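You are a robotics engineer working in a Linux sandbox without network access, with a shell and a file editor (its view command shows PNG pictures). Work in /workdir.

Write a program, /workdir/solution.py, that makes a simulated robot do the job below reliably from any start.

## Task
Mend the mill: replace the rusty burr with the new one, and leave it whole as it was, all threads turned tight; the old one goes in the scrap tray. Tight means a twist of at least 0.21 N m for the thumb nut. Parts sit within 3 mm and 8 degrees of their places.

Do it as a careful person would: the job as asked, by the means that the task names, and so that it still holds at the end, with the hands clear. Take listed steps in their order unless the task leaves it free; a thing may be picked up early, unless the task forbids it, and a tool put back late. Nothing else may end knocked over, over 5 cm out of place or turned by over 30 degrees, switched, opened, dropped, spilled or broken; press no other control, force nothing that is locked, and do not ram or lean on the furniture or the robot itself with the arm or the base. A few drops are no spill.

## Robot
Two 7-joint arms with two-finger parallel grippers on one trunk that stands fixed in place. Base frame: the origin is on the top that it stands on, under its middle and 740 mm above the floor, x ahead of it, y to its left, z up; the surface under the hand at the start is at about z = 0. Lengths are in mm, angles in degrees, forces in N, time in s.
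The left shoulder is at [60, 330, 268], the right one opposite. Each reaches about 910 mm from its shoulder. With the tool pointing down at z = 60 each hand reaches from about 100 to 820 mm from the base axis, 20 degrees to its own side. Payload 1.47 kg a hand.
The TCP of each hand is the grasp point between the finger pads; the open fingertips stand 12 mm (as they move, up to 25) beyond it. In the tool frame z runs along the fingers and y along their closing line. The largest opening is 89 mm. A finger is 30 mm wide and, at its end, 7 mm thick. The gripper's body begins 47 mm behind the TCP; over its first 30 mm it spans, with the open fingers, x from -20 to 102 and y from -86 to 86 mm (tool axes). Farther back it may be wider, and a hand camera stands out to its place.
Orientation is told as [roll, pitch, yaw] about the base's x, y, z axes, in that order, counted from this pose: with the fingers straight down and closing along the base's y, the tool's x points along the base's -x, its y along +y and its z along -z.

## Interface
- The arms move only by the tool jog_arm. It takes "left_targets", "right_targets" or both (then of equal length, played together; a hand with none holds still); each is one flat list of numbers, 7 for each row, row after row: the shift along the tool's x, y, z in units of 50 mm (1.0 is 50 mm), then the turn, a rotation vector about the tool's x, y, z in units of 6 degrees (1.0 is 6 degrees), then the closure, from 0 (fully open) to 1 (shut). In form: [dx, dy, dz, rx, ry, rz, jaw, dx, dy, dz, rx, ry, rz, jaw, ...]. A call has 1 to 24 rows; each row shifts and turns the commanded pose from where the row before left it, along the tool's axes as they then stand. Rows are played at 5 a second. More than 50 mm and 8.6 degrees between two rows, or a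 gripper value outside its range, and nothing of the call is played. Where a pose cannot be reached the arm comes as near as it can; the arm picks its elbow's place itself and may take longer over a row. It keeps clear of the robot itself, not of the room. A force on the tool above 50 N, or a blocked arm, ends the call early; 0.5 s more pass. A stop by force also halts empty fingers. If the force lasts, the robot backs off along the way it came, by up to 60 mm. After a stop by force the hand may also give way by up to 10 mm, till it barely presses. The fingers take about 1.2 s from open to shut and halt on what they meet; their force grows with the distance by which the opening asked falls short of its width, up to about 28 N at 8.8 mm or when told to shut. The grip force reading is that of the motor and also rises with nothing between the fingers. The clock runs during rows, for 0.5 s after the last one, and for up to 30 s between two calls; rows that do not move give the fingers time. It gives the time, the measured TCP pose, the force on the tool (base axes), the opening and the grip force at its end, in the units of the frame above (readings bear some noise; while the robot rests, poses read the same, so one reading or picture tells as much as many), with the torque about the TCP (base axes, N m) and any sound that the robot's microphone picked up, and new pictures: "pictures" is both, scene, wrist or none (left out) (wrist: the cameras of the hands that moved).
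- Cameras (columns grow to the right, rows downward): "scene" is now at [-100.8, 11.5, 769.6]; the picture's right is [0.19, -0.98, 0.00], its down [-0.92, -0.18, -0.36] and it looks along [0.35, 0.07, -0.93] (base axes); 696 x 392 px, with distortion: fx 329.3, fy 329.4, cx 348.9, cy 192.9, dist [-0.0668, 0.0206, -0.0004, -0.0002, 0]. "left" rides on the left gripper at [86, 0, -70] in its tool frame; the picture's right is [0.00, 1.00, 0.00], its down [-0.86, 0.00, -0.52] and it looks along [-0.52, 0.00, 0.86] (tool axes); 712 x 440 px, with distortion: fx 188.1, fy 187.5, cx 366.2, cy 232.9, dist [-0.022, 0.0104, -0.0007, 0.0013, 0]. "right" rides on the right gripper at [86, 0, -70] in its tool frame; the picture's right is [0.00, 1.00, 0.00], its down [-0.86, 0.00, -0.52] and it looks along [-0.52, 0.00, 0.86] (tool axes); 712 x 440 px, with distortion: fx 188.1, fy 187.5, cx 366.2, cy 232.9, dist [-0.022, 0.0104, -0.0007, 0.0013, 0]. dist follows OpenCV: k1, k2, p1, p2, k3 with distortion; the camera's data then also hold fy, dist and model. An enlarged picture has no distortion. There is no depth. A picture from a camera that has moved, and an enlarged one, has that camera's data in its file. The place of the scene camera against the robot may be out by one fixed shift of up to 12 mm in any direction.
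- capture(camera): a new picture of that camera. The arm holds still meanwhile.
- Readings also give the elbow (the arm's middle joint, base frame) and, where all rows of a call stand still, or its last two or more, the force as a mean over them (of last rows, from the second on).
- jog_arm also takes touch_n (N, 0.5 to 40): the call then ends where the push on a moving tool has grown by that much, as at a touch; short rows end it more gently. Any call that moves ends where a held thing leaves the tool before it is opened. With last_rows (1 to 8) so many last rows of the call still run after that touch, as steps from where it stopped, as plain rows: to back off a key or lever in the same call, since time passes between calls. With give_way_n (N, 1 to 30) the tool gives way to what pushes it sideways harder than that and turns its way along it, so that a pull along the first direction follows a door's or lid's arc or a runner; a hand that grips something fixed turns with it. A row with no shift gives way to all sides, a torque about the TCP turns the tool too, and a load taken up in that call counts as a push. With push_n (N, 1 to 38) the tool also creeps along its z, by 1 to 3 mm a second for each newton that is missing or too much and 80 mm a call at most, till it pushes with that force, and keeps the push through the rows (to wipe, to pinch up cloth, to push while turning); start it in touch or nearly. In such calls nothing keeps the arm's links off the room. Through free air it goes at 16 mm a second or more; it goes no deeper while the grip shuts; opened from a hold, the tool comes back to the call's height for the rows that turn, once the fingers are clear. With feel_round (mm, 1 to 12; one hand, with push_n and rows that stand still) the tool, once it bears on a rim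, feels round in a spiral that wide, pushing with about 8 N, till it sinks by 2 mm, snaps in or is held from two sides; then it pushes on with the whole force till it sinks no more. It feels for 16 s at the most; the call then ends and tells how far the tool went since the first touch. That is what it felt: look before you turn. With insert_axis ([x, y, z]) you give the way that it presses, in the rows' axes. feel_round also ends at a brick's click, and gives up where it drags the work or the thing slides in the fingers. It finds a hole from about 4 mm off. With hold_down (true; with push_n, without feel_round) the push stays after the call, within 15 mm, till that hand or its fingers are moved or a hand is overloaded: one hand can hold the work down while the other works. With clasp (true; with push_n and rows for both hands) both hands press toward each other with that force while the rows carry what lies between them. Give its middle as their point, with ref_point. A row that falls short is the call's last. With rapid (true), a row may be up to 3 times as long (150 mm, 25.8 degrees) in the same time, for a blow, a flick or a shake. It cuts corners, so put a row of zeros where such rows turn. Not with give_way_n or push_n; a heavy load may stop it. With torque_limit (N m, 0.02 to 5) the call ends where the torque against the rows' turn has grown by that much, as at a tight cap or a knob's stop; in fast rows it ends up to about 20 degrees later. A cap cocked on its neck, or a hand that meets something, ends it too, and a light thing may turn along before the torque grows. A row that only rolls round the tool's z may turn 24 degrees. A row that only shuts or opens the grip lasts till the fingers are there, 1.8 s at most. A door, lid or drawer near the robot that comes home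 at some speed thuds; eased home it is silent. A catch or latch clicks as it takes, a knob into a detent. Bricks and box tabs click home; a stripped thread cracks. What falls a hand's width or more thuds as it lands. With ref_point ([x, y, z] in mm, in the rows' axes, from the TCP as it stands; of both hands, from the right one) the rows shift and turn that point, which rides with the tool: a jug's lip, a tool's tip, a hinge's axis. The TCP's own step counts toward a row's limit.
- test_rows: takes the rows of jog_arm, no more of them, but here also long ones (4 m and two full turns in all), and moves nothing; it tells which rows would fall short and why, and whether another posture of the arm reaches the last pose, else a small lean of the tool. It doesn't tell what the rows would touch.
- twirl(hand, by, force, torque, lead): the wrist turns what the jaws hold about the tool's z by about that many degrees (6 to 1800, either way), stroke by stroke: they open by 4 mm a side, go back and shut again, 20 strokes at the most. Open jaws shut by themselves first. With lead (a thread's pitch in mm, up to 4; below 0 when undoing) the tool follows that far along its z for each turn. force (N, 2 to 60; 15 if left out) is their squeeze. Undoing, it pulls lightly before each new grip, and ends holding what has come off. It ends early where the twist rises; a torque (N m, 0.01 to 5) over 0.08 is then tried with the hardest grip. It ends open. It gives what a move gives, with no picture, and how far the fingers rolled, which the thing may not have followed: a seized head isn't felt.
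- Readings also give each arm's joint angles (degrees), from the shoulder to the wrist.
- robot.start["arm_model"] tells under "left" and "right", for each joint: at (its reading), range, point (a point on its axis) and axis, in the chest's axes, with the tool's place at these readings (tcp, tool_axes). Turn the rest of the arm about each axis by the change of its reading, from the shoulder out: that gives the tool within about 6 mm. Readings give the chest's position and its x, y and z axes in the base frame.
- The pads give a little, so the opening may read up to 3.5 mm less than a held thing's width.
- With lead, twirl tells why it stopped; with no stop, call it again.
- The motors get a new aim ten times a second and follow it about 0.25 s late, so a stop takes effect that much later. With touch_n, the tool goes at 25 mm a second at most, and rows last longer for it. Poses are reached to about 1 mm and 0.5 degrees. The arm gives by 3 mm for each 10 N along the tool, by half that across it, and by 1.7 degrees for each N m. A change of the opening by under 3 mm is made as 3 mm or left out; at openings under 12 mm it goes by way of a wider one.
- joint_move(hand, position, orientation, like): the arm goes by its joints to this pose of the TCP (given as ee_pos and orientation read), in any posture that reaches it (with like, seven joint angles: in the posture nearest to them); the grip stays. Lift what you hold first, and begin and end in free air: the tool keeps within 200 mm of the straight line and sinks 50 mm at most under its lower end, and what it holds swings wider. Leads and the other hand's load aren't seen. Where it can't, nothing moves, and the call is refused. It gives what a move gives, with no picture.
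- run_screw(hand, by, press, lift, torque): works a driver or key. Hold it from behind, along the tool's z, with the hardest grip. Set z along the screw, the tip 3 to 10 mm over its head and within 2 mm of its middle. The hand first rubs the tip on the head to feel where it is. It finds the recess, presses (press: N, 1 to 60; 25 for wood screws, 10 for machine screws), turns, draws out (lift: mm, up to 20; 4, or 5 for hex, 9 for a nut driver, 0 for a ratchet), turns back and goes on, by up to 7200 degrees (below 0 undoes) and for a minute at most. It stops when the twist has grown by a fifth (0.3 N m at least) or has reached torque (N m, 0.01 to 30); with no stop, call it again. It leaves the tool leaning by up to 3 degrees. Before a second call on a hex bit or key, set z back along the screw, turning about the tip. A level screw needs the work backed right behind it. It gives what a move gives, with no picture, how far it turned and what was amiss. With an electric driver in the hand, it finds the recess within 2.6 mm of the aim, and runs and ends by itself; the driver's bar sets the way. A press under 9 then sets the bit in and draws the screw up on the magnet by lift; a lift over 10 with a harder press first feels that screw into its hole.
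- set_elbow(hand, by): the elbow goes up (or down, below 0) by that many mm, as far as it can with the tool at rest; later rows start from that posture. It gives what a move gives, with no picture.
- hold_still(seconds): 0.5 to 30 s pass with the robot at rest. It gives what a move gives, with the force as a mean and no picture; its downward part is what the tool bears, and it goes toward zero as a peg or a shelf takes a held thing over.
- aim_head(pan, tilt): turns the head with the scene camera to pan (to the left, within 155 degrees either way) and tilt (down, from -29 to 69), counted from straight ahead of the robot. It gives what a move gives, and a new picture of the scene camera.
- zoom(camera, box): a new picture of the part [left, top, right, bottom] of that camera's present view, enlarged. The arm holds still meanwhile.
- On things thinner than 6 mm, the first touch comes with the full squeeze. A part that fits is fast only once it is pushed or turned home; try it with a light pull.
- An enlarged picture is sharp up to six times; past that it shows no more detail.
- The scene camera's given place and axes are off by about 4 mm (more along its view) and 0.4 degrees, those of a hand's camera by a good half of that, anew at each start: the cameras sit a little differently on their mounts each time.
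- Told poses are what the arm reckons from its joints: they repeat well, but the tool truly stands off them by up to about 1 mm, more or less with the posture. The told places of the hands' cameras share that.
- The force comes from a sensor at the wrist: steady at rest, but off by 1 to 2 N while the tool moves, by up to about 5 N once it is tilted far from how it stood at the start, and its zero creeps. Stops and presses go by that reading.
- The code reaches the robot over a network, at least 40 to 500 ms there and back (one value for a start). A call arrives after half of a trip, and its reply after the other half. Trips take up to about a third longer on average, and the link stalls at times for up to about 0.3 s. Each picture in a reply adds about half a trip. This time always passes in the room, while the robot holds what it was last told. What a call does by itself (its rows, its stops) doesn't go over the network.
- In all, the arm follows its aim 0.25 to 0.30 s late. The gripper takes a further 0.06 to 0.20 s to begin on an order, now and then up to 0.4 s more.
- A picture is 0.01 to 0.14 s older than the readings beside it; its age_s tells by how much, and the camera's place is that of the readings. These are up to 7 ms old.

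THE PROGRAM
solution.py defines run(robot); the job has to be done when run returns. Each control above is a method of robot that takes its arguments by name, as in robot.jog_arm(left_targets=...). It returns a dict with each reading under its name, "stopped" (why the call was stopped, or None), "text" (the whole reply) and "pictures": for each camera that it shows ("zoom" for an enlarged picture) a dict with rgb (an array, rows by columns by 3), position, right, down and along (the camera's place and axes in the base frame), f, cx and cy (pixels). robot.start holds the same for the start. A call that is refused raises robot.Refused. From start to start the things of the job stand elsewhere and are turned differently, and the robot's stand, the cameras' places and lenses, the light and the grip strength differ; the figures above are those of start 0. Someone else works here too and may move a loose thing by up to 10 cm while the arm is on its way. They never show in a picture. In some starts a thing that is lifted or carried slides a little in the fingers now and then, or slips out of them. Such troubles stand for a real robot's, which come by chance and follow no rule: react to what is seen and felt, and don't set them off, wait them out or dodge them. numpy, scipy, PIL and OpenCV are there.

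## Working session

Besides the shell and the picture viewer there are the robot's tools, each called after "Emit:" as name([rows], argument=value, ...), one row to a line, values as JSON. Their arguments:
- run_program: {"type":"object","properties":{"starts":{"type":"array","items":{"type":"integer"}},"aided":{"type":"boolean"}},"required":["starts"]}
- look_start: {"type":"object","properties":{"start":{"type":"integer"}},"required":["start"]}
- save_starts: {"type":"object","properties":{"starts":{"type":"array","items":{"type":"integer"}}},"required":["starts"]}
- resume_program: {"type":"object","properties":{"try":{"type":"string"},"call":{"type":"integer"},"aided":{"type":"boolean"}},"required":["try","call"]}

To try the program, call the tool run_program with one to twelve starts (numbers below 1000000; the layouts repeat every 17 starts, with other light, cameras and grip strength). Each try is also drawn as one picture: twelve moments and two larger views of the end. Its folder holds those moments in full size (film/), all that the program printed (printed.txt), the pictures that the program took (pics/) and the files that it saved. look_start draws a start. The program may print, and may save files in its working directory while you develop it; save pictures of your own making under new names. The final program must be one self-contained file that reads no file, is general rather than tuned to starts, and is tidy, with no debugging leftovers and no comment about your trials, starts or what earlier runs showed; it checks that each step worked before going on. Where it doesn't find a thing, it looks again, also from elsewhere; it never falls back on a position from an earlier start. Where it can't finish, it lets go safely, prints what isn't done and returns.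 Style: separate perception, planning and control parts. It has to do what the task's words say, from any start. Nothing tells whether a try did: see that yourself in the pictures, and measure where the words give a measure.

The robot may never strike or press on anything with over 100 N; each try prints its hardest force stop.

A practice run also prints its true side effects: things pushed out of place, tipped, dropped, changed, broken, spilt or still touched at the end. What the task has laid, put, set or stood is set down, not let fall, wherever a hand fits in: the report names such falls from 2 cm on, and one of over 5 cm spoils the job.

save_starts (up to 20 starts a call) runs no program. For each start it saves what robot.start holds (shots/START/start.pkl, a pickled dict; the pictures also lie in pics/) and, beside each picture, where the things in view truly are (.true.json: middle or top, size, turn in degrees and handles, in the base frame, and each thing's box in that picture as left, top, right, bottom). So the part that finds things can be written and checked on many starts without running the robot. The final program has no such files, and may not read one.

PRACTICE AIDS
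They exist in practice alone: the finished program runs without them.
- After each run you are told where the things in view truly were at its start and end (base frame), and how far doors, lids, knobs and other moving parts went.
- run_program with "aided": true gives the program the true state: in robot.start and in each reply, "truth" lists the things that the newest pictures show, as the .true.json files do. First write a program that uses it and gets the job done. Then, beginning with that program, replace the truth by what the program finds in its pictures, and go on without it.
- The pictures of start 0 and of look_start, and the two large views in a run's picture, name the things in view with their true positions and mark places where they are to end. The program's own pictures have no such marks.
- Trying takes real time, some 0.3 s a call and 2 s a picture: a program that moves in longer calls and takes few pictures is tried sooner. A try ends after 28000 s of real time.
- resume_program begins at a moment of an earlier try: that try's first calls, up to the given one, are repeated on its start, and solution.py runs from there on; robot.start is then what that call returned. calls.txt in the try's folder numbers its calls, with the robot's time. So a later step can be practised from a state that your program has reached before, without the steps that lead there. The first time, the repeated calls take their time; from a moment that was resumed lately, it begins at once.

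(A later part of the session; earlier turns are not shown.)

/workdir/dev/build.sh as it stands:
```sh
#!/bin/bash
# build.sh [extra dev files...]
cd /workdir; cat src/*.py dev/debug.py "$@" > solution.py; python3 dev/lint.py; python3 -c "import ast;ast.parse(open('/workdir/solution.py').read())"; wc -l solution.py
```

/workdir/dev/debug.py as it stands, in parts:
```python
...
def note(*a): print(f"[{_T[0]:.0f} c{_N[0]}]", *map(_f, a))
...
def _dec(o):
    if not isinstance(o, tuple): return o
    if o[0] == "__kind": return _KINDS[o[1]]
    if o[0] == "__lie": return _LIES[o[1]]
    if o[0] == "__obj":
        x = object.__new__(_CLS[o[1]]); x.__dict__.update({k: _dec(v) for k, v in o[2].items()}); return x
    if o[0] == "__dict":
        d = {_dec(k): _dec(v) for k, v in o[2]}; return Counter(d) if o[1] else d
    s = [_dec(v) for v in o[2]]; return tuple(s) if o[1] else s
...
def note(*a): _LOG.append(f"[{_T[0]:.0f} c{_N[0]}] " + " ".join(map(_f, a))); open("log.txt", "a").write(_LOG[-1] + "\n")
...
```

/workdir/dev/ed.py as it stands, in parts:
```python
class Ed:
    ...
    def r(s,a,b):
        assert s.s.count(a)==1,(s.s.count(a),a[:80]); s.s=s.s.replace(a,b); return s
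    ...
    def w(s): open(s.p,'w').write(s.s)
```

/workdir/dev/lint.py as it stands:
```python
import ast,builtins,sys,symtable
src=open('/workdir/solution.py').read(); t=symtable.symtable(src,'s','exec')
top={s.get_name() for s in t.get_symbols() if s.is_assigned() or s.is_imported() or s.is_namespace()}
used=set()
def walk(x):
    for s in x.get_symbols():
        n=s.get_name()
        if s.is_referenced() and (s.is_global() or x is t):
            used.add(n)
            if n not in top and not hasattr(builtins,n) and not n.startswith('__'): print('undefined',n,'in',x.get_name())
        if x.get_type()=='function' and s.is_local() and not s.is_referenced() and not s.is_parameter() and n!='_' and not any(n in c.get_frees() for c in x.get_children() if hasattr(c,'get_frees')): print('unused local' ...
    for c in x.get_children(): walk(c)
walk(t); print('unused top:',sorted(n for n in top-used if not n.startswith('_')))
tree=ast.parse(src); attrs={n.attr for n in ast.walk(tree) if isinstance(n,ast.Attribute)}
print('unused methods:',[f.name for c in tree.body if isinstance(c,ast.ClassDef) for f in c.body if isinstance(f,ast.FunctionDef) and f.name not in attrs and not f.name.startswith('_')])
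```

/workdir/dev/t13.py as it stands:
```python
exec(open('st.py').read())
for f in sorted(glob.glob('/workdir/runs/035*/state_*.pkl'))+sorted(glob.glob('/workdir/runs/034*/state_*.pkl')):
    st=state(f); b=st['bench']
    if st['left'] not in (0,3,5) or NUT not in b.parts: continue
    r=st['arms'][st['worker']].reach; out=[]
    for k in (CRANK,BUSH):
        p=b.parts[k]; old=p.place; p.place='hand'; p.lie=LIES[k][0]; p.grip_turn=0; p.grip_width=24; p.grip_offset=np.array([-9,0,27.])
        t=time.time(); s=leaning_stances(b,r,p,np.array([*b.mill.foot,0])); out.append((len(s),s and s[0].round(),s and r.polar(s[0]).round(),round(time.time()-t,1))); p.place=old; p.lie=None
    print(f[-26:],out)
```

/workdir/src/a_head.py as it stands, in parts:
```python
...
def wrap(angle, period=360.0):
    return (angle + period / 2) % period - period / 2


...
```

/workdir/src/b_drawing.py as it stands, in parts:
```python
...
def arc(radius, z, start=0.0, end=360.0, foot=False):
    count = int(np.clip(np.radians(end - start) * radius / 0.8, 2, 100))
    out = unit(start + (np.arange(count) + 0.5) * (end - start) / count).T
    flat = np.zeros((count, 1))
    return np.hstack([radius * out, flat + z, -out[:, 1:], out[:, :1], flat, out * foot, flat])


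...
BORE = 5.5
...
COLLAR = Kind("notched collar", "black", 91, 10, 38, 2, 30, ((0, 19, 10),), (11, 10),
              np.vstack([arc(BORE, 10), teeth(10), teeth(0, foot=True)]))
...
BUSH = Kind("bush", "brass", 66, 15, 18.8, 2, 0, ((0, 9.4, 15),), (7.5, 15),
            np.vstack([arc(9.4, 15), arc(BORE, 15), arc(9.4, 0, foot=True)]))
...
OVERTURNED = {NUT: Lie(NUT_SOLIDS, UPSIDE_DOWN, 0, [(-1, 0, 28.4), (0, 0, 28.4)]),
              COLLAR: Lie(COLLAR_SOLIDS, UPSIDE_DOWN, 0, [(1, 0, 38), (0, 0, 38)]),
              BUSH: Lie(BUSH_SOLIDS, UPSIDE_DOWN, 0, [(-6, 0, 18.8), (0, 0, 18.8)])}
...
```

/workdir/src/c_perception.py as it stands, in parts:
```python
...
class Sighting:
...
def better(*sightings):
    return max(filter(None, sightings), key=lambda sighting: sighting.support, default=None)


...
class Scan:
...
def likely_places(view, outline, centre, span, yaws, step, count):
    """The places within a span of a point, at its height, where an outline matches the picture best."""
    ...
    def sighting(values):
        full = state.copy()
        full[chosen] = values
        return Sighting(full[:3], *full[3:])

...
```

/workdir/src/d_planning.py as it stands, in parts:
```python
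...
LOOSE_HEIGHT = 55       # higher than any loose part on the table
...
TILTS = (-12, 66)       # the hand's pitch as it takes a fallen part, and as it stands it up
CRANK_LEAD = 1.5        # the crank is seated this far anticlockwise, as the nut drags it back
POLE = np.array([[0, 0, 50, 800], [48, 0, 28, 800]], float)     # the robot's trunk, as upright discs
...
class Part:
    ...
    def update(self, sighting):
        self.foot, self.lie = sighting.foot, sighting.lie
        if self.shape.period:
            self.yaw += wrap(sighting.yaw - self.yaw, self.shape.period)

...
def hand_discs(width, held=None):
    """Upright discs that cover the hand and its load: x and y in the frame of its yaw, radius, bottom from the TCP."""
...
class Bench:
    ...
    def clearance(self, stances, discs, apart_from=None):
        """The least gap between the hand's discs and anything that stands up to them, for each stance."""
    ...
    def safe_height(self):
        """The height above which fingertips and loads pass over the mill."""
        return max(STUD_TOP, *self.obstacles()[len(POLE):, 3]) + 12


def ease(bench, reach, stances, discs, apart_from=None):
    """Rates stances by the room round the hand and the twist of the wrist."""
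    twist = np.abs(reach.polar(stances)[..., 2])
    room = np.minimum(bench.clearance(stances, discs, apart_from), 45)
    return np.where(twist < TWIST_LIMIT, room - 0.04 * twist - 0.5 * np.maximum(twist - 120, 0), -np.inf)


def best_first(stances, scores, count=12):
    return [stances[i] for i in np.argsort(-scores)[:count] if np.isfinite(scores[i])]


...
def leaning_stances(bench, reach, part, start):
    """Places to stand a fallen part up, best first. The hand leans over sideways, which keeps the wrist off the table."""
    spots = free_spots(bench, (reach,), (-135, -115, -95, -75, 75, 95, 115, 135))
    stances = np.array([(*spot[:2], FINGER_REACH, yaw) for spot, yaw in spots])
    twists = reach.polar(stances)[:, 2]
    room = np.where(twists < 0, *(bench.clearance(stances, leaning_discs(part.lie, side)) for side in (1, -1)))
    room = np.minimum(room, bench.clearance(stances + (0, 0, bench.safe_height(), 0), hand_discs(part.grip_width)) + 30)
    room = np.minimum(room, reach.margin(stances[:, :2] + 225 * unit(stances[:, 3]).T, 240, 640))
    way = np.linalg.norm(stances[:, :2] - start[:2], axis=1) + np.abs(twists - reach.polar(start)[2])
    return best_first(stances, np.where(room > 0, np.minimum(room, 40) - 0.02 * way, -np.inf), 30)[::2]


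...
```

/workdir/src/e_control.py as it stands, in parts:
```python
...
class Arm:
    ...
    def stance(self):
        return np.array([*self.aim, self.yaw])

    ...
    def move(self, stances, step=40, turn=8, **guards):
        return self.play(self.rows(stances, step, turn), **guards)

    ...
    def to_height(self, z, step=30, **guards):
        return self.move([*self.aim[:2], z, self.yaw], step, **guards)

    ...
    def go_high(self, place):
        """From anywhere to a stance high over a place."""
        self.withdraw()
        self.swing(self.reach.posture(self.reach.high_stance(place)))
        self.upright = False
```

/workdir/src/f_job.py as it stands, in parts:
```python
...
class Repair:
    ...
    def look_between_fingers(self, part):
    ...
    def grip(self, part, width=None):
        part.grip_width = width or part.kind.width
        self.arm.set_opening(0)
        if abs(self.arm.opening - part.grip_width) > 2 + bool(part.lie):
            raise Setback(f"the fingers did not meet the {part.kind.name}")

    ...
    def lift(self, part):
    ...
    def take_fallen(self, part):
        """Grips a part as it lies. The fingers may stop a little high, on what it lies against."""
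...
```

```bash
cd /workdir/dev; python3 - <<'E'
from ed import Ed
Ed('b_drawing.py').r("BORE = 5.5\n","BORE, MOUTH = 5.5, 6.45     # radii of the bore, and of its chamfer under the collar and the bush\n").w()
Ed('c_perception.py').r('''def find_part(view, kind, centre, span, yaw=None):''','''def shows_mouth(view, kind, sighting):
    """Tells, from near by, that the wide end of the bore is on top."""
    narrow, wide = (better(Sighting(None, 0), *likely_places(view, arc(radius, kind.top), sighting.foot, 2, [0], 0.2, count=1))
                    for radius in (BORE, MOUTH))
    return wide.support > narrow.support


def find_part(view, kind, centre, span, yaw=None):''').w()
e=Ed('d_planning.py')
e.r('''    askew: bool = False         # it may sit badly in the fingers, and wants a new grip
''','''    fell: bool = False          # it may be upside down
    askew: bool = False         # it may sit badly in the fingers, and wants a new grip
    bumps: list = field(default_factory=list)       # the hand's yaws at which it met something on its way down
''')
e.r('''    def hold(self, turn):''','''    def penalty(self, stances):
        return 60 * sum(np.abs(wrap(np.array(stances)[:, 3] - yaw)) < 45 for yaw in self.bumps)

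    def hold(self, turn):''')
e.r('''        scores = ease(bench, reach, stances + (0, 0, LOOSE_HEIGHT, 0), hand_discs(part.kind.width), part)
    return best_first(stances, scores)''','''        scores = ease(bench, reach, stances + (0, 0, LOOSE_HEIGHT, 0), hand_discs(part.kind.width), part)
    return best_first(stances, scores - part.penalty(stances))''')
e.r('''    holds = [part.hold(turn) for turn in (0, 90, 180, 270)]
    scores = np.array([ease(bench, reach, stance, hand_discs(width), part) for stance, width in holds])
    scores[0] += 60 * (scores[0] > 0)
    return best_first([stance for stance, _ in holds], scores)''','''    stances, widths = zip(*(part.hold(turn) for turn in (0, 90, 180, 270)))
    scores = np.array([ease(bench, reach, stance, hand_discs(width), part) for stance, width in zip(stances, widths)])
    scores[0] += 50 * (scores[0] > 0)
    return best_first(stances, scores - part.penalty(stances))''')
e.r('''    room = np.minimum(room, bench.clearance(stances + (0, 0, bench.safe_height(), 0), hand_discs(part.grip_width)) + 30)
''','''    room = np.minimum(room, bench.clearance(stances, hand_discs(part.grip_width) - (20, 0, 0, 0)) + 10)
''')
e.w()
e=Ed('f_job.py')
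e.r('''        if found:
            part.update(found)
        return bool(found)

    def look_at_tray''','''        if found:
            if part.fell and kind in (COLLAR, BUSH) and shows_mouth(view, kind, found):
                found.lie = OVERTURNED[kind]
            part.update(found)
        return bool(found)

    def look_at_tray''')
e.r('''        if arm.move([*stance[:2], clear, stance[3]], touch_n=12 * part.loose) or arm.move(stance, step=5, touch_n=4):
''','''        if arm.move([*stance[:2], clear, stance[3]], touch_n=12 * part.loose) or arm.move(stance, step=5, touch_n=4):
            part.bumps.append(stance[3])
''')
e.r('''        self.grip(part)
        if part.loose:
            self.look_between_fingers(part)
        self.lift(part)''','''        if part.lie:
            return self.take_fallen(part)
        self.grip(part)
        if part.loose:
            part.fell = False
            self.look_between_fingers(part)
        self.lift(part)''')
e.r('''        on_spindle, part.place, part.askew = not part.loose, "hand", source == "spindle"
''','''        on_spindle, part.place, part.askew, part.bumps = not part.loose, "hand", source == "spindle", []
''')
e.r('''            if arm.position[2] > z + 10:
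''','''            if arm.position[2] > z + 10:
                part.bumps.append(yaw)
''')
e.r('''        touched = arm.move(low, step=10, touch_n=12) or arm.move(down, step=3, touch_n=4)
        note("tipped", touched, arm.joints, arm.position, arm.force)
''','''        if not arm.move(low, step=10, touch_n=12):
            arm.move(down, step=3, touch_n=4)
        note("tipped", arm.joints, arm.position, arm.force)
''')
e.r('''        arm.move(high, step=15)
        arm.to_height(high[2])
''','''        arm.move(high, step=15)
        arm.to_height(high[2])
        arm.go_high(part.foot)
''')
e.r('''            part.foot, part.place = arm.position + arm.axes @ part.grip_offset, "lost"
''','''            part.foot, part.place, part.fell = arm.position + arm.axes @ part.grip_offset, "lost", True
''')
e.w()
E
sed -i 's/^_LIES = .*/_LIES = [l for ls in LIES.values() for l in ls] + [OVERTURNED[COLLAR], OVERTURNED[BUSH]]/' debug.py
sed -i 's/x = object.__new__(_CLS\[o\[1\]\]); /x = object.__new__(_CLS[o[1]]); o[1] == "Part" and setattr(x, "bumps", []); /' debug.py
sed -i "s#sorted(glob.glob('/workdir/runs/035\*/state_\*.pkl'))+#sorted(glob.glob('/workdir/runs/03[356]*/state_*.pkl'))+#; s/not in (0,3,5)/not in (0,3,4,5,6)/" t13.py; python3 t13.py 2>&1 | cut -c1-220
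```

```text
/033_start10/state_233.pkl [(15, array([ 260., -580.,   25.,   -6.]), array([ -51.,  320., -135.]), 0.1), (15, array([ 420., -580.,   25.,   30.]), array([ -35.,  438., -115.]), 0.1)]
/033_start10/state_255.pkl [(15, array([ 260., -580.,   25.,   -6.]), array([ -51.,  320., -135.]), 0.1), (15, array([ 420., -580.,   25.,   30.]), array([ -35.,  438., -115.]), 0.1)]
/033_start10/state_279.pkl [(15, array([ 260., -580.,   25.,   -6.]), array([ -51.,  320., -135.]), 0.1), (15, array([ 320., -160.,   25.,   98.]), array([  33.,  311., -115.]), 0.1)]
/033_start10/state_303.pkl [(15, array([ 180., -540.,   25.,  -15.]), array([ -60.,  242., -135.]), 0.1), (15, array([ 320., -160.,   25.,   98.]), array([  33.,  311., -115.]), 0.1)]
/033_start10/state_442.pkl [(15, array([ 360., -520.,   25.,   13.]), array([ -32.,  355., -135.]), 0.1), (15, array([ 380., -520.,   25.,   14.]), array([ -31.,  372., -135.]), 0.1)]
/033_start11/state_261.pkl [(15, array([480., 400.,  25.,  74.]), array([   9.,  426., -115.]), 0.1), (15, array([480., 380.,  25.,  72.]), array([   7.,  423., -115.]), 0.1)]
/033_start11/state_284.pkl [(15, array([480., 400.,  25.,  74.]), array([   9.,  426., -115.]), 0.1), (15, array([480., 380.,  25.,  72.]), array([   7.,  423., -115.]), 0.1)]
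/033_start11/state_308.pkl [(15, array([380., 280.,  25.,  56.]), array([  -9.,  324., -115.]), 0.1), (15, array([360., 280.,  25.,  56.]), array([  -9.,  304., -115.]), 0.1)]
/033_start11/state_333.pkl [(15, array([380., 280.,  25.,  56.]), array([  -9.,  324., -115.]), 0.1), (15, array([360., 280.,  25.,  56.]), array([  -9.,  304., -115.]), 0.1)]
/033_start11/state_502.pkl [(15, array([360., 280.,  25.,  56.]), array([  -9.,  304., -115.]), 0.1), (15, array([360., 260.,  25.,  52.]), array([ -13.,  308., -115.]), 0.1)]
/033_start12/state_222.pkl [(15, array([ 400., -580.,   25.,    9.]), array([ -36.,  422., -135.]), 0.1), (15, array([ 380., -580.,   25.,    7.]), array([ -38.,  406., -135.]), 0.1)]
/033_start12/state_244.pkl [(15, array([ 400., -580.,   25.,    9.]), array([ -36.,  422., -135.]), 0.1), (15, array([ 380., -580.,   25.,    7.]), array([ -38.,  406., -135.]), 0.1)]
/033_start12/state_273.pkl [(15, array([ 340., -400.,   25.,  241.]), array([-14., 288.,  75.]), 0.1), (15, array([ 280., -540.,   25.,   41.]), array([-44., 304., -95.]), 0.1)]
/033_start12/state_302.pkl [(15, array([ 340., -400.,   25.,  241.]), array([-14., 288.,  75.]), 0.1), (15, array([ 280., -540.,   25.,   41.]), array([-44., 304., -95.]), 0.1)]
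/033_start12/state_442.pkl [(15, array([ 340., -400.,   25.,  241.]), array([-14., 288.,  75.]), 0.1), (15, array([ 380., -400.,   25.,  243.]), array([-12., 327.,  75.]), 0.1)]
/033_start13/state_238.pkl [(0, [], [], 0.1), (1, array([ 140., -120.,   25.,  174.]), array([ 69., 225., -75.]), 0.1)]
/033_start13/state_261.pkl [(1, array([ 140., -120.,   25.,  174.]), array([ 69., 225., -75.]), 0.1), (1, array([ 140., -120.,   25.,  174.]), array([ 69., 225., -75.]), 0.1)]
/033_start13/state_288.pkl [(15, array([ 280., -300.,   25.,   93.]), array([  8., 222., -95.]), 0.1), (15, array([ 280., -300.,   25.,   93.]), array([  8., 222., -95.]), 0.1)]
/033_start13/state_313.pkl [(15, array([ 280., -300.,   25.,   93.]), array([  8., 222., -95.]), 0.1), (15, array([ 280., -300.,   25.,   93.]), array([  8., 222., -95.]), 0.1)]
/033_start13/state_461.pkl [(15, array([ 200., -120.,   25.,  311.]), array([ 56., 252.,  75.]), 0.1), (15, array([ 200., -140.,   25.,  309.]), array([ 54., 236.,  75.]), 0.1)]
/033_start14/state_246.pkl [(15, array([ 460., -340.,   25.,  314.]), array([ -1., 400., 135.]), 0.1), (15, array([ 540., -380.,   25.,  269.]), array([ -6., 483.,  95.]), 0.1)]
/033_start14/state_268.pkl [(15, array([ 460., -340.,   25.,  314.]), array([ -1., 400., 135.]), 0.1), (15, array([ 540., -380.,   25.,  269.]), array([ -6., 483.,  95.]), 0.1)]
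/033_start14/state_292.pkl [(15, array([ 420., -320.,   25.,  297.]), array([  2., 360., 115.]), 0.1), (15, array([ 280., -420.,   25.,  233.]), array([-22., 238.,  75.]), 0.1)]
/033_start14/state_316.pkl [(15, array([ 420., -320.,   25.,  297.]), array([  2., 360., 115.]), 0.1), (15, array([ 280., -420.,   25.,  233.]), array([-22., 238.,  75.]), 0.1)]
s/033_start9/state_240.pkl [(15, array([240.,  40.,  25., 379.]), array([ 64., 411., 135.]), 0.1), (15, array([240.,  40.,  25., 379.]), array([ 64., 411., 135.]), 0.1)]
s/033_start9/state_262.pkl [(15, array([240.,  40.,  25., 379.]), array([ 64., 411., 135.]), 0.1), (15, array([240.,  40.,  25., 379.]), array([ 64., 411., 135.]), 0.1)]
s/033_start9/state_286.pkl [(15, array([ 280., -520.,   25.,  274.]), array([-41., 291., 135.]), 0.1), (15, array([ 320., -560.,   25.,  273.]), array([-42., 347., 135.]), 0.1)]
s/033_start9/state_311.pkl [(15, array([ 260., -460.,   25.,  242.]), array([-33., 239.,  95.]), 0.1), (15, array([ 160., -540.,   25.,  250.]), array([-65., 233., 135.]), 0.1)]
s/033_start9/state_449.pkl [(15, array([ 260., -460.,   25.,  242.]), array([-33., 239.,  95.]), 0.1), (15, array([ 280., -500.,   25.,  257.]), array([-38., 278., 115.]), 0.1)]
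s/035_start0/state_122.pkl [(15, array([ 280., -280.,   25.,  328.]), array([ 13., 226., 135.]), 0.1), (15, array([ 320., -240.,   25.,  274.]), array([ 19., 275.,  75.]), 0.1)]
ns/035_start0/state_56.pkl [(15, array([ 280., -280.,   25.,  328.]), array([ 13., 226., 135.]), 0.1), (15, array([ 320., -240.,   25.,  274.]), array([ 19., 275.,  75.]), 0.1)]
/035_start12/state_122.pkl [(15, array([ 340., -400.,   25.,  241.]), array([-14., 288.,  75.]), 0.1), (15, array([ 380., -400.,   25.,  243.]), array([-12., 327.,  75.]), 0.1)]
/035_start12/state_137.pkl [(15, array([ 340., -400.,   25.,  241.]), array([-14., 288.,  75.]), 0.1), (15, array([ 340., -400.,   25.,  241.]), array([-14., 288.,  75.]), 0.1)]
s/035_start12/state_56.pkl [(15, array([ 340., -400.,   25.,  241.]), array([-14., 288.,  75.]), 0.1), (15, array([ 380., -400.,   25.,  243.]), array([-12., 327.,  75.]), 0.1)]
s/035_start2/state_126.pkl [(15, array([ 320., -260.,   25.,  330.]), array([ 15., 269., 135.]), 0.1), (15, array([ 360., -200.,   25.,  278.]), array([ 23., 327.,  75.]), 0.1)]
s/035_start2/state_141.pkl [(15, array([ 320., -260.,   25.,  330.]), array([ 15., 269., 135.]), 0.1), (15, array([ 280., -420.,   25.,   43.]), array([ -22.,  238., -115.]), 0.1)]
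s/035_start2/state_216.pkl [(15, array([ 400., -280.,   25.,  323.]), array([  8., 344., 135.]), 0.1), (15, array([ 380., -440.,   25.,   26.]), array([ -19.,  339., -135.]), 0.1)]
ns/035_start2/state_56.pkl [(15, array([ 280., -260.,   25.,  333.]), array([ 18., 231., 135.]), 0.1), (15, array([ 360., -180.,   25.,  282.]), array([ 27., 335.,  75.]), 0.1)]
s/036_start0/state_184.pkl [(8, array([ 240., -460.,   25.,    9.]), array([ -36.,  222., -135.]), 0.1), (12, array([ 240., -460.,   25.,    9.]), array([ -36.,  222., -135.]), 0.1)]
s/036_start0/state_251.pkl [(8, array([ 240., -460.,   25.,    9.]), array([ -36.,  222., -135.]), 0.1), (7, array([ 360., -420.,   25.,   88.]), array([-17., 313., -75.]), 0.1)]
s/036_start0/state_265.pkl [(8, array([ 240., -460.,   25.,    9.]), array([ -36.,  222., -135.]), 0.1), (4, array([ 360., -420.,   25.,   88.]), array([-17., 313., -75.]), 0.1)]
s/036_start0/state_479.pkl [(8, array([ 240., -460.,   25.,    9.]), array([ -36.,  222., -135.]), 0.1), (4, array([ 360., -420.,   25.,   88.]), array([-17., 313., -75.]), 0.1)]
s/036_start0/state_613.pkl [(0, [], [], 0.1), (2, array([ 320., -140.,   25.,  291.]), array([ 36., 322.,  75.]), 0.1)]
s/036_start4/state_185.pkl [(15, array([ 300., -380.,   25.,  243.]), array([-12., 245.,  75.]), 0.1), (15, array([ 280., -400.,   25.,  237.]), array([-18., 231.,  75.]), 0.1)]
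s/036_start4/state_201.pkl [(15, array([ 300., -380.,   25.,  243.]), array([-12., 245.,  75.]), 0.1), (15, array([ 220., -520.,   25.,   35.]), array([-50., 248., -95.]), 0.1)]
s/036_start4/state_215.pkl [(15, array([ 300., -380.,   25.,  243.]), array([-12., 245.,  75.]), 0.1), (15, array([ 220., -520.,   25.,   35.]), array([-50., 248., -95.]), 0.1)]
s/036_start4/state_342.pkl [(15, array([ 300., -380.,   25.,  243.]), array([-12., 245.,  75.]), 0.1), (15, array([ 220., -520.,   25.,   35.]), array([-50., 248., -95.]), 0.1)]
s/036_start4/state_466.pkl [(15, array([ 320., -500.,   25.,   12.]), array([ -33.,  311., -135.]), 0.1), (15, array([ 220., -520.,   25.,   35.]), array([-50., 248., -95.]), 0.1)]
s/036_start8/state_210.pkl [(15, array([400., 300.,  25.,  60.]), array([  -5.,  341., -115.]), 0.1), (15, array([380., 280.,  25.,  56.]), array([  -9.,  324., -115.]), 0.1)]
s/036_start8/state_235.pkl [(15, array([400., 300.,  25.,  60.]), array([  -5.,  341., -115.]), 0.1), (15, array([380., 280.,  25.,  56.]), array([  -9.,  324., -115.]), 0.1)]
s/036_start8/state_250.pkl [(15, array([360., 360.,  25.,  51.]), array([   6.,  301., -135.]), 0.1), (15, array([360., 360.,  25.,  51.]), array([   6.,  301., -135.]), 0.1)]
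s/036_start8/state_326.pkl [(15, array([360., 360.,  25.,  51.]), array([   6.,  301., -135.]), 0.1), (15, array([360., 360.,  25.,  51.]), array([   6.,  301., -135.]), 0.1)]
s/036_start8/state_438.pkl [(15, array([500., 340.,  25.,  66.]), array([   1.,  440., -115.]), 0.1), (15, array([360., 360.,  25.,  51.]), array([   6.,  301., -135.]), 0.1)]
s/034_start0/state_123.pkl [(15, array([ 280., -280.,   25.,  328.]), array([ 13., 226., 135.]), 0.1), (15, array([ 320., -240.,   25.,  274.]), array([ 19., 275.,  75.]), 0.1)]
s/034_start0/state_139.pkl [(15, array([ 280., -280.,   25.,  328.]), array([ 13., 226., 135.]), 0.1), (13, array([ 320., -260.,   25.,  290.]), array([ 15., 269.,  95.]), 0.1)]
s/034_start0/state_157.pkl [(15, array([ 280., -280.,   25.,  328.]), array([ 13., 226., 135.]), 0.1), (13, array([ 320., -260.,   25.,  290.]), array([ 15., 269.,  95.]), 0.1)]
s/034_start0/state_207.pkl [(0, [], [], 0.1), (1, array([ 320., -480.,   25.,   15.]), array([ -30.,  300., -135.]), 0.1)]
ns/034_start0/state_56.pkl [(15, array([ 280., -280.,   25.,  328.]), array([ 13., 226., 135.]), 0.1), (15, array([ 320., -240.,   25.,  274.]), array([ 19., 275.,  75.]), 0.1)]
/034_start12/state_123.pkl [(15, array([ 340., -400.,   25.,  241.]), array([-14., 288.,  75.]), 0.1), (15, array([ 380., -400.,   25.,  243.]), array([-12., 327.,  75.]), 0.1)]
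/034_start12/state_139.pkl [(15, array([ 340., -400.,   25.,  241.]), array([-14., 288.,  75.]), 0.1), (15, array([ 280., -440.,   25.,  228.]), array([-27., 246.,  75.]), 0.1)]
/034_start12/state_155.pkl [(15, array([ 340., -400.,   25.,  241.]), array([-14., 288.,  75.]), 0.1), (15, array([ 280., -440.,   25.,  228.]), array([-27., 246.,  75.]), 0.1)]
/034_start12/state_205.pkl [(15, array([ 340., -560.,   25.,    6.]), array([ -39.,  362., -135.]), 0.1), (15, array([400., -80.,  25., 101.]), array([  36.,  422., -115.]), 0.1)]
s/034_start12/state_56.pkl [(15, array([ 340., -400.,   25.,  241.]), array([-14., 288.,  75.]), 0.1), (15, array([ 380., -400.,   25.,  243.]), array([-12., 327.,  75.]), 0.1)]
s/034_start2/state_125.pkl [(15, array([120., 180.,  25., 338.]), array([ 83., 513.,  75.]), 0.1), (15, array([120., 180.,  25., 338.]), array([ 83., 513.,  75.]), 0.1)]
s/034_start2/state_141.pkl [(15, array([120., 180.,  25., 338.]), array([ 83., 513.,  75.]), 0.1), (15, array([120., 180.,  25., 338.]), array([ 83., 513.,  75.]), 0.1)]
s/034_start2/state_157.pkl [(15, array([120., 180.,  25., 338.]), array([ 83., 513.,  75.]), 0.1), (15, array([120., 180.,  25., 338.]), array([ 83., 513.,  75.]), 0.1)]
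s/034_start2/state_211.pkl [(15, array([ 440., -440.,   25.,   29.]), array([ -16.,  396., -135.]), 0.1), (15, array([ 400., -440.,   25.,   27.]), array([ -18.,  357., -135.]), 0.1)]
ns/034_start2/state_58.pkl [(15, array([ 280., -260.,   25.,  333.]), array([ 18., 231., 135.]), 0.1), (15, array([ 360., -180.,   25.,  282.]), array([ 27., 335.,  75.]), 0.1)]
s/034_start4/state_124.pkl [(15, array([ 280., -400.,   25.,  237.]), array([-18., 231.,  75.]), 0.1), (15, array([ 280., -400.,   25.,  237.]), array([-18., 231.,  75.]), 0.1)]
s/034_start4/state_140.pkl [(15, array([ 280., -400.,   25.,  237.]), array([-18., 231.,  75.]), 0.1), (15, array([ 140., -540.,   25.,   16.]), array([-69., 225., -95.]), 0.1)]
s/034_start4/state_156.pkl [(15, array([ 280., -400.,   25.,  237.]), array([-18., 231.,  75.]), 0.1), (15, array([ 140., -540.,   25.,   16.]), array([-69., 225., -95.]), 0.1)]
s/034_start4/state_206.pkl [(15, array([ 380., -520.,   25.,   14.]), array([ -31.,  372., -135.]), 0.1), (15, array([ 420., -540.,   25.,   15.]), array([ -30.,  417., -135.]), 0.1)]
ns/034_start4/state_56.pkl [(15, array([ 300., -340.,   25.,  253.]), array([ -2., 240.,  75.]), 0.1), (15, array([ 360., -340.,   25.,  293.]), array([ -2., 300., 115.]), 0.1)]
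s/034_start6/state_123.pkl [(15, array([ 400., -300.,   25.,  280.]), array([  5., 341.,  95.]), 0.1), (15, array([ 420., -260.,   25.,  286.]), array([ 11., 367.,  95.]), 0.1)]
s/034_start6/state_139.pkl [(15, array([ 400., -300.,   25.,  280.]), array([  5., 341.,  95.]), 0.1), (15, array([ 320., -360.,   25.,  248.]), array([ -7., 262.,  75.]), 0.1)]
s/034_start6/state_155.pkl [(15, array([ 520., -320.,   25.,  296.]), array([  1., 460., 115.]), 0.1), (15, array([ 300., -380.,   25.,  243.]), array([-12., 245.,  75.]), 0.1)]
s/034_start6/state_206.pkl [(15, array([ 520., -320.,   25.,  296.]), array([  1., 460., 115.]), 0.1), (15, array([ 560., -360.,   25.,  252.]), array([ -3., 501.,  75.]), 0.1)]
ns/034_start6/state_56.pkl [(15, array([ 400., -300.,   25.,  280.]), array([  5., 341.,  95.]), 0.1), (15, array([ 420., -260.,   25.,  286.]), array([ 11., 367.,  95.]), 0.1)]
s/034_start7/state_123.pkl [(15, array([ 320., -540.,   25.,    6.]), array([ -39.,  334., -135.]), 0.1), (15, array([380.,   0.,  25., 111.]), array([  46.,  460., -115.]), 0.1)]
s/034_start7/state_139.pkl [(15, array([ 320., -540.,   25.,    6.]), array([ -39.,  334., -135.]), 0.1), (15, array([380.,   0.,  25., 111.]), array([  46.,  460., -115.]), 0.1)]
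s/034_start7/state_155.pkl [(15, array([ 320., -540.,   25.,    6.]), array([ -39.,  334., -135.]), 0.1), (15, array([380.,   0.,  25., 111.]), array([  46.,  460., -115.]), 0.1)]
s/034_start7/state_203.pkl [(15, array([ 380., -560.,   25.,    9.]), array([ -36.,  394., -135.]), 0.1), (15, array([ 380., -560.,   25.,    9.]), array([ -36.,  394., -135.]), 0.1)]
ns/034_start7/state_56.pkl [(15, array([ 320., -540.,   25.,    6.]), array([ -39.,  334., -135.]), 0.1), (15, array([380.,   0.,  25., 111.]), array([  46.,  460., -115.]), 0.1)]
```

```bash
cd /workdir; sed -i 's/np.where(room > 0, np.minimum(room, 40)/np.where(room > -12, np.minimum(room, 40)/' src/d_planning.py; grep -h "fastened" runs/*/log.txt | cut -c1-200; cat dev/h_nut.py
```

```text
[667 c435] fastened ((109.49 0.74) (109.56 0.60) (109.47 0.78)) -1.08
[737 c495] fastened ((110.17 0.57) (110.17 0.68) (110.14 0.75)) -1.31
[765 c434] fastened ((109.91 0.77) (109.97 0.73) (110.10 0.75)) -2.33
[741 c453] fastened ((110.09 0.54) (109.87 0.78) (110.44 0.71)) -1.42
[793 c442] fastened ((109.73 0.79) (109.15 0.61) (109.67 0.64)) -1.70
_tw = Repair.twist_nut
def tw(self, start, angle, **k):
    if angle > 0 and self.bench.parts[NUT].foot[2] == NUT_FREE: t = true(self, "thumb nut"); note("   TRUE nut0", t and (t["centre"], t["yaw"]))
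    r = _tw(self, start, angle, **k)
    if angle > 0: t = true(self, "thumb nut"); note("   TRUE nut", t and (t["centre"], t["yaw"]))
    return r
Repair.twist_nut = tw
```

```bash
cd /workdir; ls; ls start0 start0/pics; cat shots/0/pics/000_scene.true.json 2>/dev/null | head -80 || ls shots/0
```

```text
dev
pics
runs
shots
solution.py
src
src_v1
src_v2
start0
start0:
pics

start0/pics:
000_left.json
000_left.png
000_right.json
000_right.png
000_scene.json
000_scene.png
{"time_s": 0.0, "things": [{"name": "new burr", "centre": [105.0, -14.0, 20.0], "size": [51.0, 51.0, 40.0], "yaw": -28.0, "tilt": 0, "foot_top_z": [0.0, 40.0], "box": [366, 214, 387, 233]}, {"name": "brass hopper", "centre": [212.0, -100.0, 68.0], "size": [100.0, 100.0, 47.0], "yaw": -90.0, "tilt": 0, "foot_top_z": [44.0, 91.0], "box": [404, 156, 448, 197]}, {"name": "notched collar", "centre": [212.0, -100.0, 96.0], "size": [38.0, 38.0, 10.0], "yaw": -90.0, "tilt": 0, "foot_top_z": [91.0, 101.0], "box": [418, 168, 434, 183]}, {"name": "mill crank", "centre": [212.0, -145.0, 121.0], "size": [112.0, 24.0, 41.0], "yaw": -90.0, "tilt": 0, "foot_top_z": [101.0, 142.0], "box": [421, 169, 478, 184]}, {"name": "thumb nut", "centre": [212.0, -100.0, 118.0], "size": [29.0, 29.0, 16.0], "yaw": -90.0, "tilt": 0, "foot_top_z": [110.0, 126.0], "box": [422, 163, 436, 177]}, {"name": "rusty burr", "centre": [212.0, -100.0, 46.0], "size": [51.0, 51.0, 40.0], "yaw": -90.0, "tilt": 0, "foot_top_z": [26.0, 66.0], "box": [412, 178, 431, 192]}, {"name": "scrap tray", "top": [247.0, 167.0, 4.0], "size": [124.0, 94.0], "yaw": 88.0}, {"name": "leaflet", "centre": [512.0, -68.0, 133.0], "size": [420.0, 193.0, 265.0], "yaw": -92.0, "tilt": 0, "foot_top_z": [0.0, 265.0], "box": [338, -11, 545, 135]}, {"name": "scrap tray", "centre":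 [247.0, 167.0, 13.0], "size": [130.0, 100.0, 26.0], "yaw": 88.0, "tilt": 0, "foot_top_z": [0.0, 26.0], "box": [286, 134, 345, 181]}]}
```

```bash
cd /workdir; sed -i 's/^CRANK_LEAD = 1.5 /CRANK_LEAD = 3.2 /' src/d_planning.py; dev/build.sh | grep -v "unused local"
```

```text
unused top: ['CRANK_SOLIDS', 'restored', 'true']
unused methods: []
1746 solution.py
```

Emit:
run_program(starts=[1,8,15,16,3,14], aided=true)

```text
start 1: the program ran to its end; ended at 825 s after 448 calls; force stops 0; side effects: none; picture: runs/037_start1/film.png
truly, at the start (base frame, mm): new burr middle [146.0, 200.0, 20.0], turned -38.0 degrees; brass bush middle [150.0, 62.0, 74.0], turned -135.0 degrees; brass hopper middle [150.0, 62.0, 68.0], turned -135.0 degrees; notched collar middle [150.0, 62.0, 96.0], turned -135.0 degrees; mill crank middle [118.0, 30.0, 121.0], turned -135.0 degrees; thumb nut middle [150.0, 62.0, 118.0], turned -135.0 degrees; rusty burr middle [150.0, 62.0, 46.0], turned -135.0 degrees; scrap tray top [272.0, 233.0, 4.0], turned 127.0 degrees; leaflet middle [487.0, 76.0, 133.0], turned -116.0 degrees
truly, at the end (base frame, mm): new burr middle [150.0, 63.0, 46.0], turned -53.0 degrees; brass bush middle [150.0, 63.0, 74.0], turned -133.0 degrees; brass hopper middle [150.0, 62.0, 68.0], turned -134.0 degrees; notched collar middle [150.0, 62.0, 96.0], turned -137.0 degrees; mill crank middle [118.0, 31.0, 121.0], turned -137.0 degrees; thumb nut middle [150.0, 62.0, 118.0], turned -24.0 degrees; rusty burr middle [272.0, 234.0, 24.0], turned -149.0 degrees; scrap tray top [272.0, 233.0, 4.0], turned 127.0 degrees; leaflet middle [487.0, 76.0, 133.0], turned -116.0 degrees; scrap tray middle [272.0, 233.0, 13.0], turned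 127.0 degrees
The mill is mended.

start 8: the program ran to its end; ended at 812 s after 483 calls; force stops 0; side effects: none; picture: runs/037_start8/film.png
truly, at the start (base frame, mm): new burr middle [266.0, 41.0, 20.0], turned -126.0 degrees; brass hopper middle [150.0, 62.0, 68.0], turned -135.0 degrees; notched collar middle [150.0, 62.0, 96.0], turned -135.0 degrees; mill crank middle [118.0, 30.0, 121.0], turned -135.0 degrees; thumb nut middle [150.0, 62.0, 118.0], turned -135.0 degrees; rusty burr middle [150.0, 62.0, 46.0], turned -135.0 degrees; scrap tray top [227.0, 261.0, 4.0], turned 108.0 degrees; leaflet middle [451.0, -32.0, 133.0], turned -124.0 degrees; scrap tray middle [227.0, 261.0, 13.0], turned 108.0 degrees
truly, at the end (base frame, mm): new burr middle [150.0, 62.0, 46.0], turned -142.0 degrees; brass bush middle [150.0, 62.0, 74.0], turned -138.0 degrees; brass hopper middle [150.0, 62.0, 68.0], turned -135.0 degrees; notched collar middle [150.0, 62.0, 96.0], turned -138.0 degrees; mill crank middle [117.0, 31.0, 121.0], turned -137.0 degrees; thumb nut middle [150.0, 62.0, 118.0], turned -81.0 degrees; rusty burr middle [243.0, 241.0, 24.0], turned -68.0 degrees; scrap tray top [227.0, 261.0, 4.0], turned 108.0 degrees; scrap tray middle [227.0, 261.0, 13.0], turned 108.0 degrees; leaflet middle [451.0, -32.0, 133.0], turned -124.0 degrees
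The mill is mended.

start 15: the program ran to its end; ended at 952 s after 605 calls; force stops 0; side effects: chakki bush on the floor; picture: runs/037_start15/film.png
truly, at the start (base frame, mm): new burr middle [167.0, 118.0, 20.0], turned 39.0 degrees; brass hopper middle [212.0, -200.0, 68.0], turned -90.0 degrees; notched collar middle [212.0, -200.0, 96.0], turned -90.0 degrees; mill crank middle [212.0, -245.0, 121.0], turned -90.0 degrees; thumb nut middle [212.0, -200.0, 118.0], turned -90.0 degrees; rusty burr middle [212.0, -200.0, 46.0], turned -90.0 degrees; scrap tray top [140.0, -18.0, 4.0], turned -22.0 degrees; leaflet middle [501.0, 39.0, 133.0], turned -76.0 degrees; scrap tray middle [140.0, -18.0, 13.0], turned -22.0 degrees
truly, at the end (base frame, mm): new burr middle [167.0, 118.0, 20.0], turned 39.0 degrees; brass hopper middle [401.0, -400.0, 24.0], turned 169.0 degrees; notched collar middle [361.0, -280.0, 5.0], turned -110.0 degrees; mill crank middle [236.0, -354.0, 21.0], turned 172.0 degrees; thumb nut middle [300.0, -81.0, 8.0], turned 61.0 degrees; rusty burr middle [212.0, -200.0, 46.0], turned -90.0 degrees; scrap tray top [140.0, -18.0, 4.0], turned -22.0 degrees
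Setback: stopped in row 13 (right hand): the held thing left the tool; the commanded pose is now the measured one
Setback: stopped in row 18 (right hand): the held thing left the tool; the commanded pose is now the measured one
Setback: the bush is nowhere to be seen
Setback: the bush is nowhere to be seen
Setback: the bush is nowhere to be seen
Setback: the bush is nowhere to be seen
Setback: the bush is nowhere to be seen
Setback: the bush is nowhere to be seen
Not done: take off the bush; put the rusty burr in the tray; put on the new burr; put on the bush; put on the

start 16: the program ran to its end; ended at 741 s after 483 calls; force stops 0; side effects: none; picture: runs/037_start16/film.png
truly, at the start (base frame, mm): new burr middle [266.0, -172.0, 20.0], turned 16.0 degrees; brass bush middle [212.0, -300.0, 74.0], turned -90.0 degrees; brass hopper middle [212.0, -300.0, 68.0], turned -90.0 degrees; notched collar middle [212.0, -300.0, 96.0], turned -90.0 degrees; mill crank middle [212.0, -345.0, 121.0], turned -90.0 degrees; thumb nut middle [212.0, -300.0, 118.0], turned -90.0 degrees; rusty burr middle [212.0, -300.0, 46.0], turned -90.0 degrees; scrap tray top [188.0, 94.0, 4.0], turned -89.0 degrees; leaflet middle [492.0, -125.0, 133.0], turned -98.0 degrees
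truly, at the end (base frame, mm): new burr middle [213.0, -300.0, 46.0], turned -68.0 degrees; brass bush middle [212.0, -300.0, 74.0], turned -57.0 degrees; brass hopper middle [213.0, -300.0, 68.0], turned -90.0 degrees; notched collar middle [212.0, -300.0, 96.0], turned -91.0 degrees; mill crank middle [211.0, -345.0, 121.0], turned -92.0 degrees; thumb nut middle [212.0, -300.0, 118.0], turned 100.0 degrees; rusty burr middle [191.0, 95.0, 24.0], turned -30.0 degrees; scrap tray top [188.0, 94.0, 4.0], turned -89.0 degrees; scrap tray middle [188.0, 94.0, 13.0], turned -89.0 degrees
Setback: the bush did not come to stand
Setback: the right arm fell short of its aim
Setback: the right arm fell short of its aim
Setback: the right arm fell short of its aim
Setback: the new burr is not between the fingers
The mill is mended.

start 3: the program ran to its end; ended at 804 s after 668 calls; force stops 7, the hardest at 70 N; side effects: none; picture: runs/037_start3/film.png
truly, at the start (base frame, mm): new burr middle [479.0, 273.0, 20.0], turned 60.0 degrees; brass hopper middle [150.0, 62.0, 68.0], turned -135.0 degrees; notched collar middle [150.0, 62.0, 96.0], turned -135.0 degrees; mill crank middle [118.0, 30.0, 121.0], turned -135.0 degrees; thumb nut middle [150.0, 62.0, 118.0], turned -135.0 degrees; rusty burr middle [150.0, 62.0, 46.0], turned -135.0 degrees; scrap tray top [279.0, 200.0, 4.0], turned -46.0 degrees; leaflet middle [524.0, 65.0, 133.0], turned -141.0 degrees; scrap tray middle [279.0, 200.0, 13.0], turned -46.0 degrees
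truly, at the end (base frame, mm): new burr middle [509.0, 408.0, 17.0], turned 173.0 degrees; brass bush middle [280.0, 380.0, 8.0], turned -55.0 degrees; brass hopper middle [240.0, -240.0, 24.0], turned 108.0 degrees; notched collar middle [260.0, -119.0, 5.0], turned 174.0 degrees; mill crank middle [106.0, -188.0, 21.0], turned -141.0 degrees; thumb nut middle [181.0, -80.0, 8.0], turned -148.0 degrees; rusty burr middle [283.0, 197.0, 24.0], turned -98.0 degrees; scrap tray top [279.0, 200.0, 4.0], turned -46.0 degrees; leaflet middle [524.0, 65.0, 133.0], turned -141.0 degrees
Setback: stopped in row 5 (left hand): the held thing left the tool; the commanded pose is now the measured one
Setback: stopped (right hand): the force on the tool passed its limit at 50 N (the readings are from after the stop); t
Setback: stopped (right hand): the force on the tool passed its limit at 70 N (the readings are from after the stop); t
Setback: stopped (right hand): the force on the tool passed its limit at 50 N (the readings are from after the stop); t
Setback: stopped (right hand): the force on the tool passed its limit at 50 N (the readings are from after the stop); t
Setback: stopped (right hand): the force on the tool passed its limit at 51 N (the readings are from after the stop); t
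Setback: stopped (right hand): the force on the tool passed its limit at 50 N (the readings are from after the stop); t
Setback: stopped (right hand): the force on the tool passed its limit at 50 N (the readings are from after the stop); t
Not done: put on the new burr; put on the bush; put on the hopper; put on the notched collar; put on the crank

start 14: the program ran to its end; ended at 711 s after 454 calls; force stops 0; side effects: none; picture: runs/037_start14/film.png
truly, at the start (base frame, mm): new burr middle [110.0, -7.0, 20.0], turned -101.0 degrees; brass hopper middle [262.0, -250.0, 68.0], turned -90.0 degrees; notched collar middle [262.0, -250.0, 96.0], turned -90.0 degrees; mill crank middle [262.0, -295.0, 121.0], turned -90.0 degrees; thumb nut middle [262.0, -250.0, 118.0], turned -90.0 degrees; rusty burr middle [262.0, -250.0, 46.0], turned -90.0 degrees; scrap tray top [189.0, 155.0, 4.0], turned -124.0 degrees; leaflet middle [493.0, 1.0, 133.0], turned -78.0 degrees
truly, at the end (base frame, mm): new burr middle [263.0, -250.0, 46.0], turned -102.0 degrees; brass hopper middle [262.0, -251.0, 68.0], turned -90.0 degrees; notched collar middle [262.0, -250.0, 96.0], turned -90.0 degrees; mill crank middle [260.0, -295.0, 121.0], turned -92.0 degrees; thumb nut middle [262.0, -250.0, 118.0], turned 112.0 degrees; rusty burr middle [191.0, 157.0, 24.0], turned -22.0 degrees; scrap tray top [189.0, 155.0, 4.0], turned -124.0 degrees; scrap tray middle [189.0, 155.0, 13.0], turned -124.0 degrees
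Setback: stopped in row 4 (right hand): the held thing left the tool; the commanded pose is now the measured one
The mill is mended.
```

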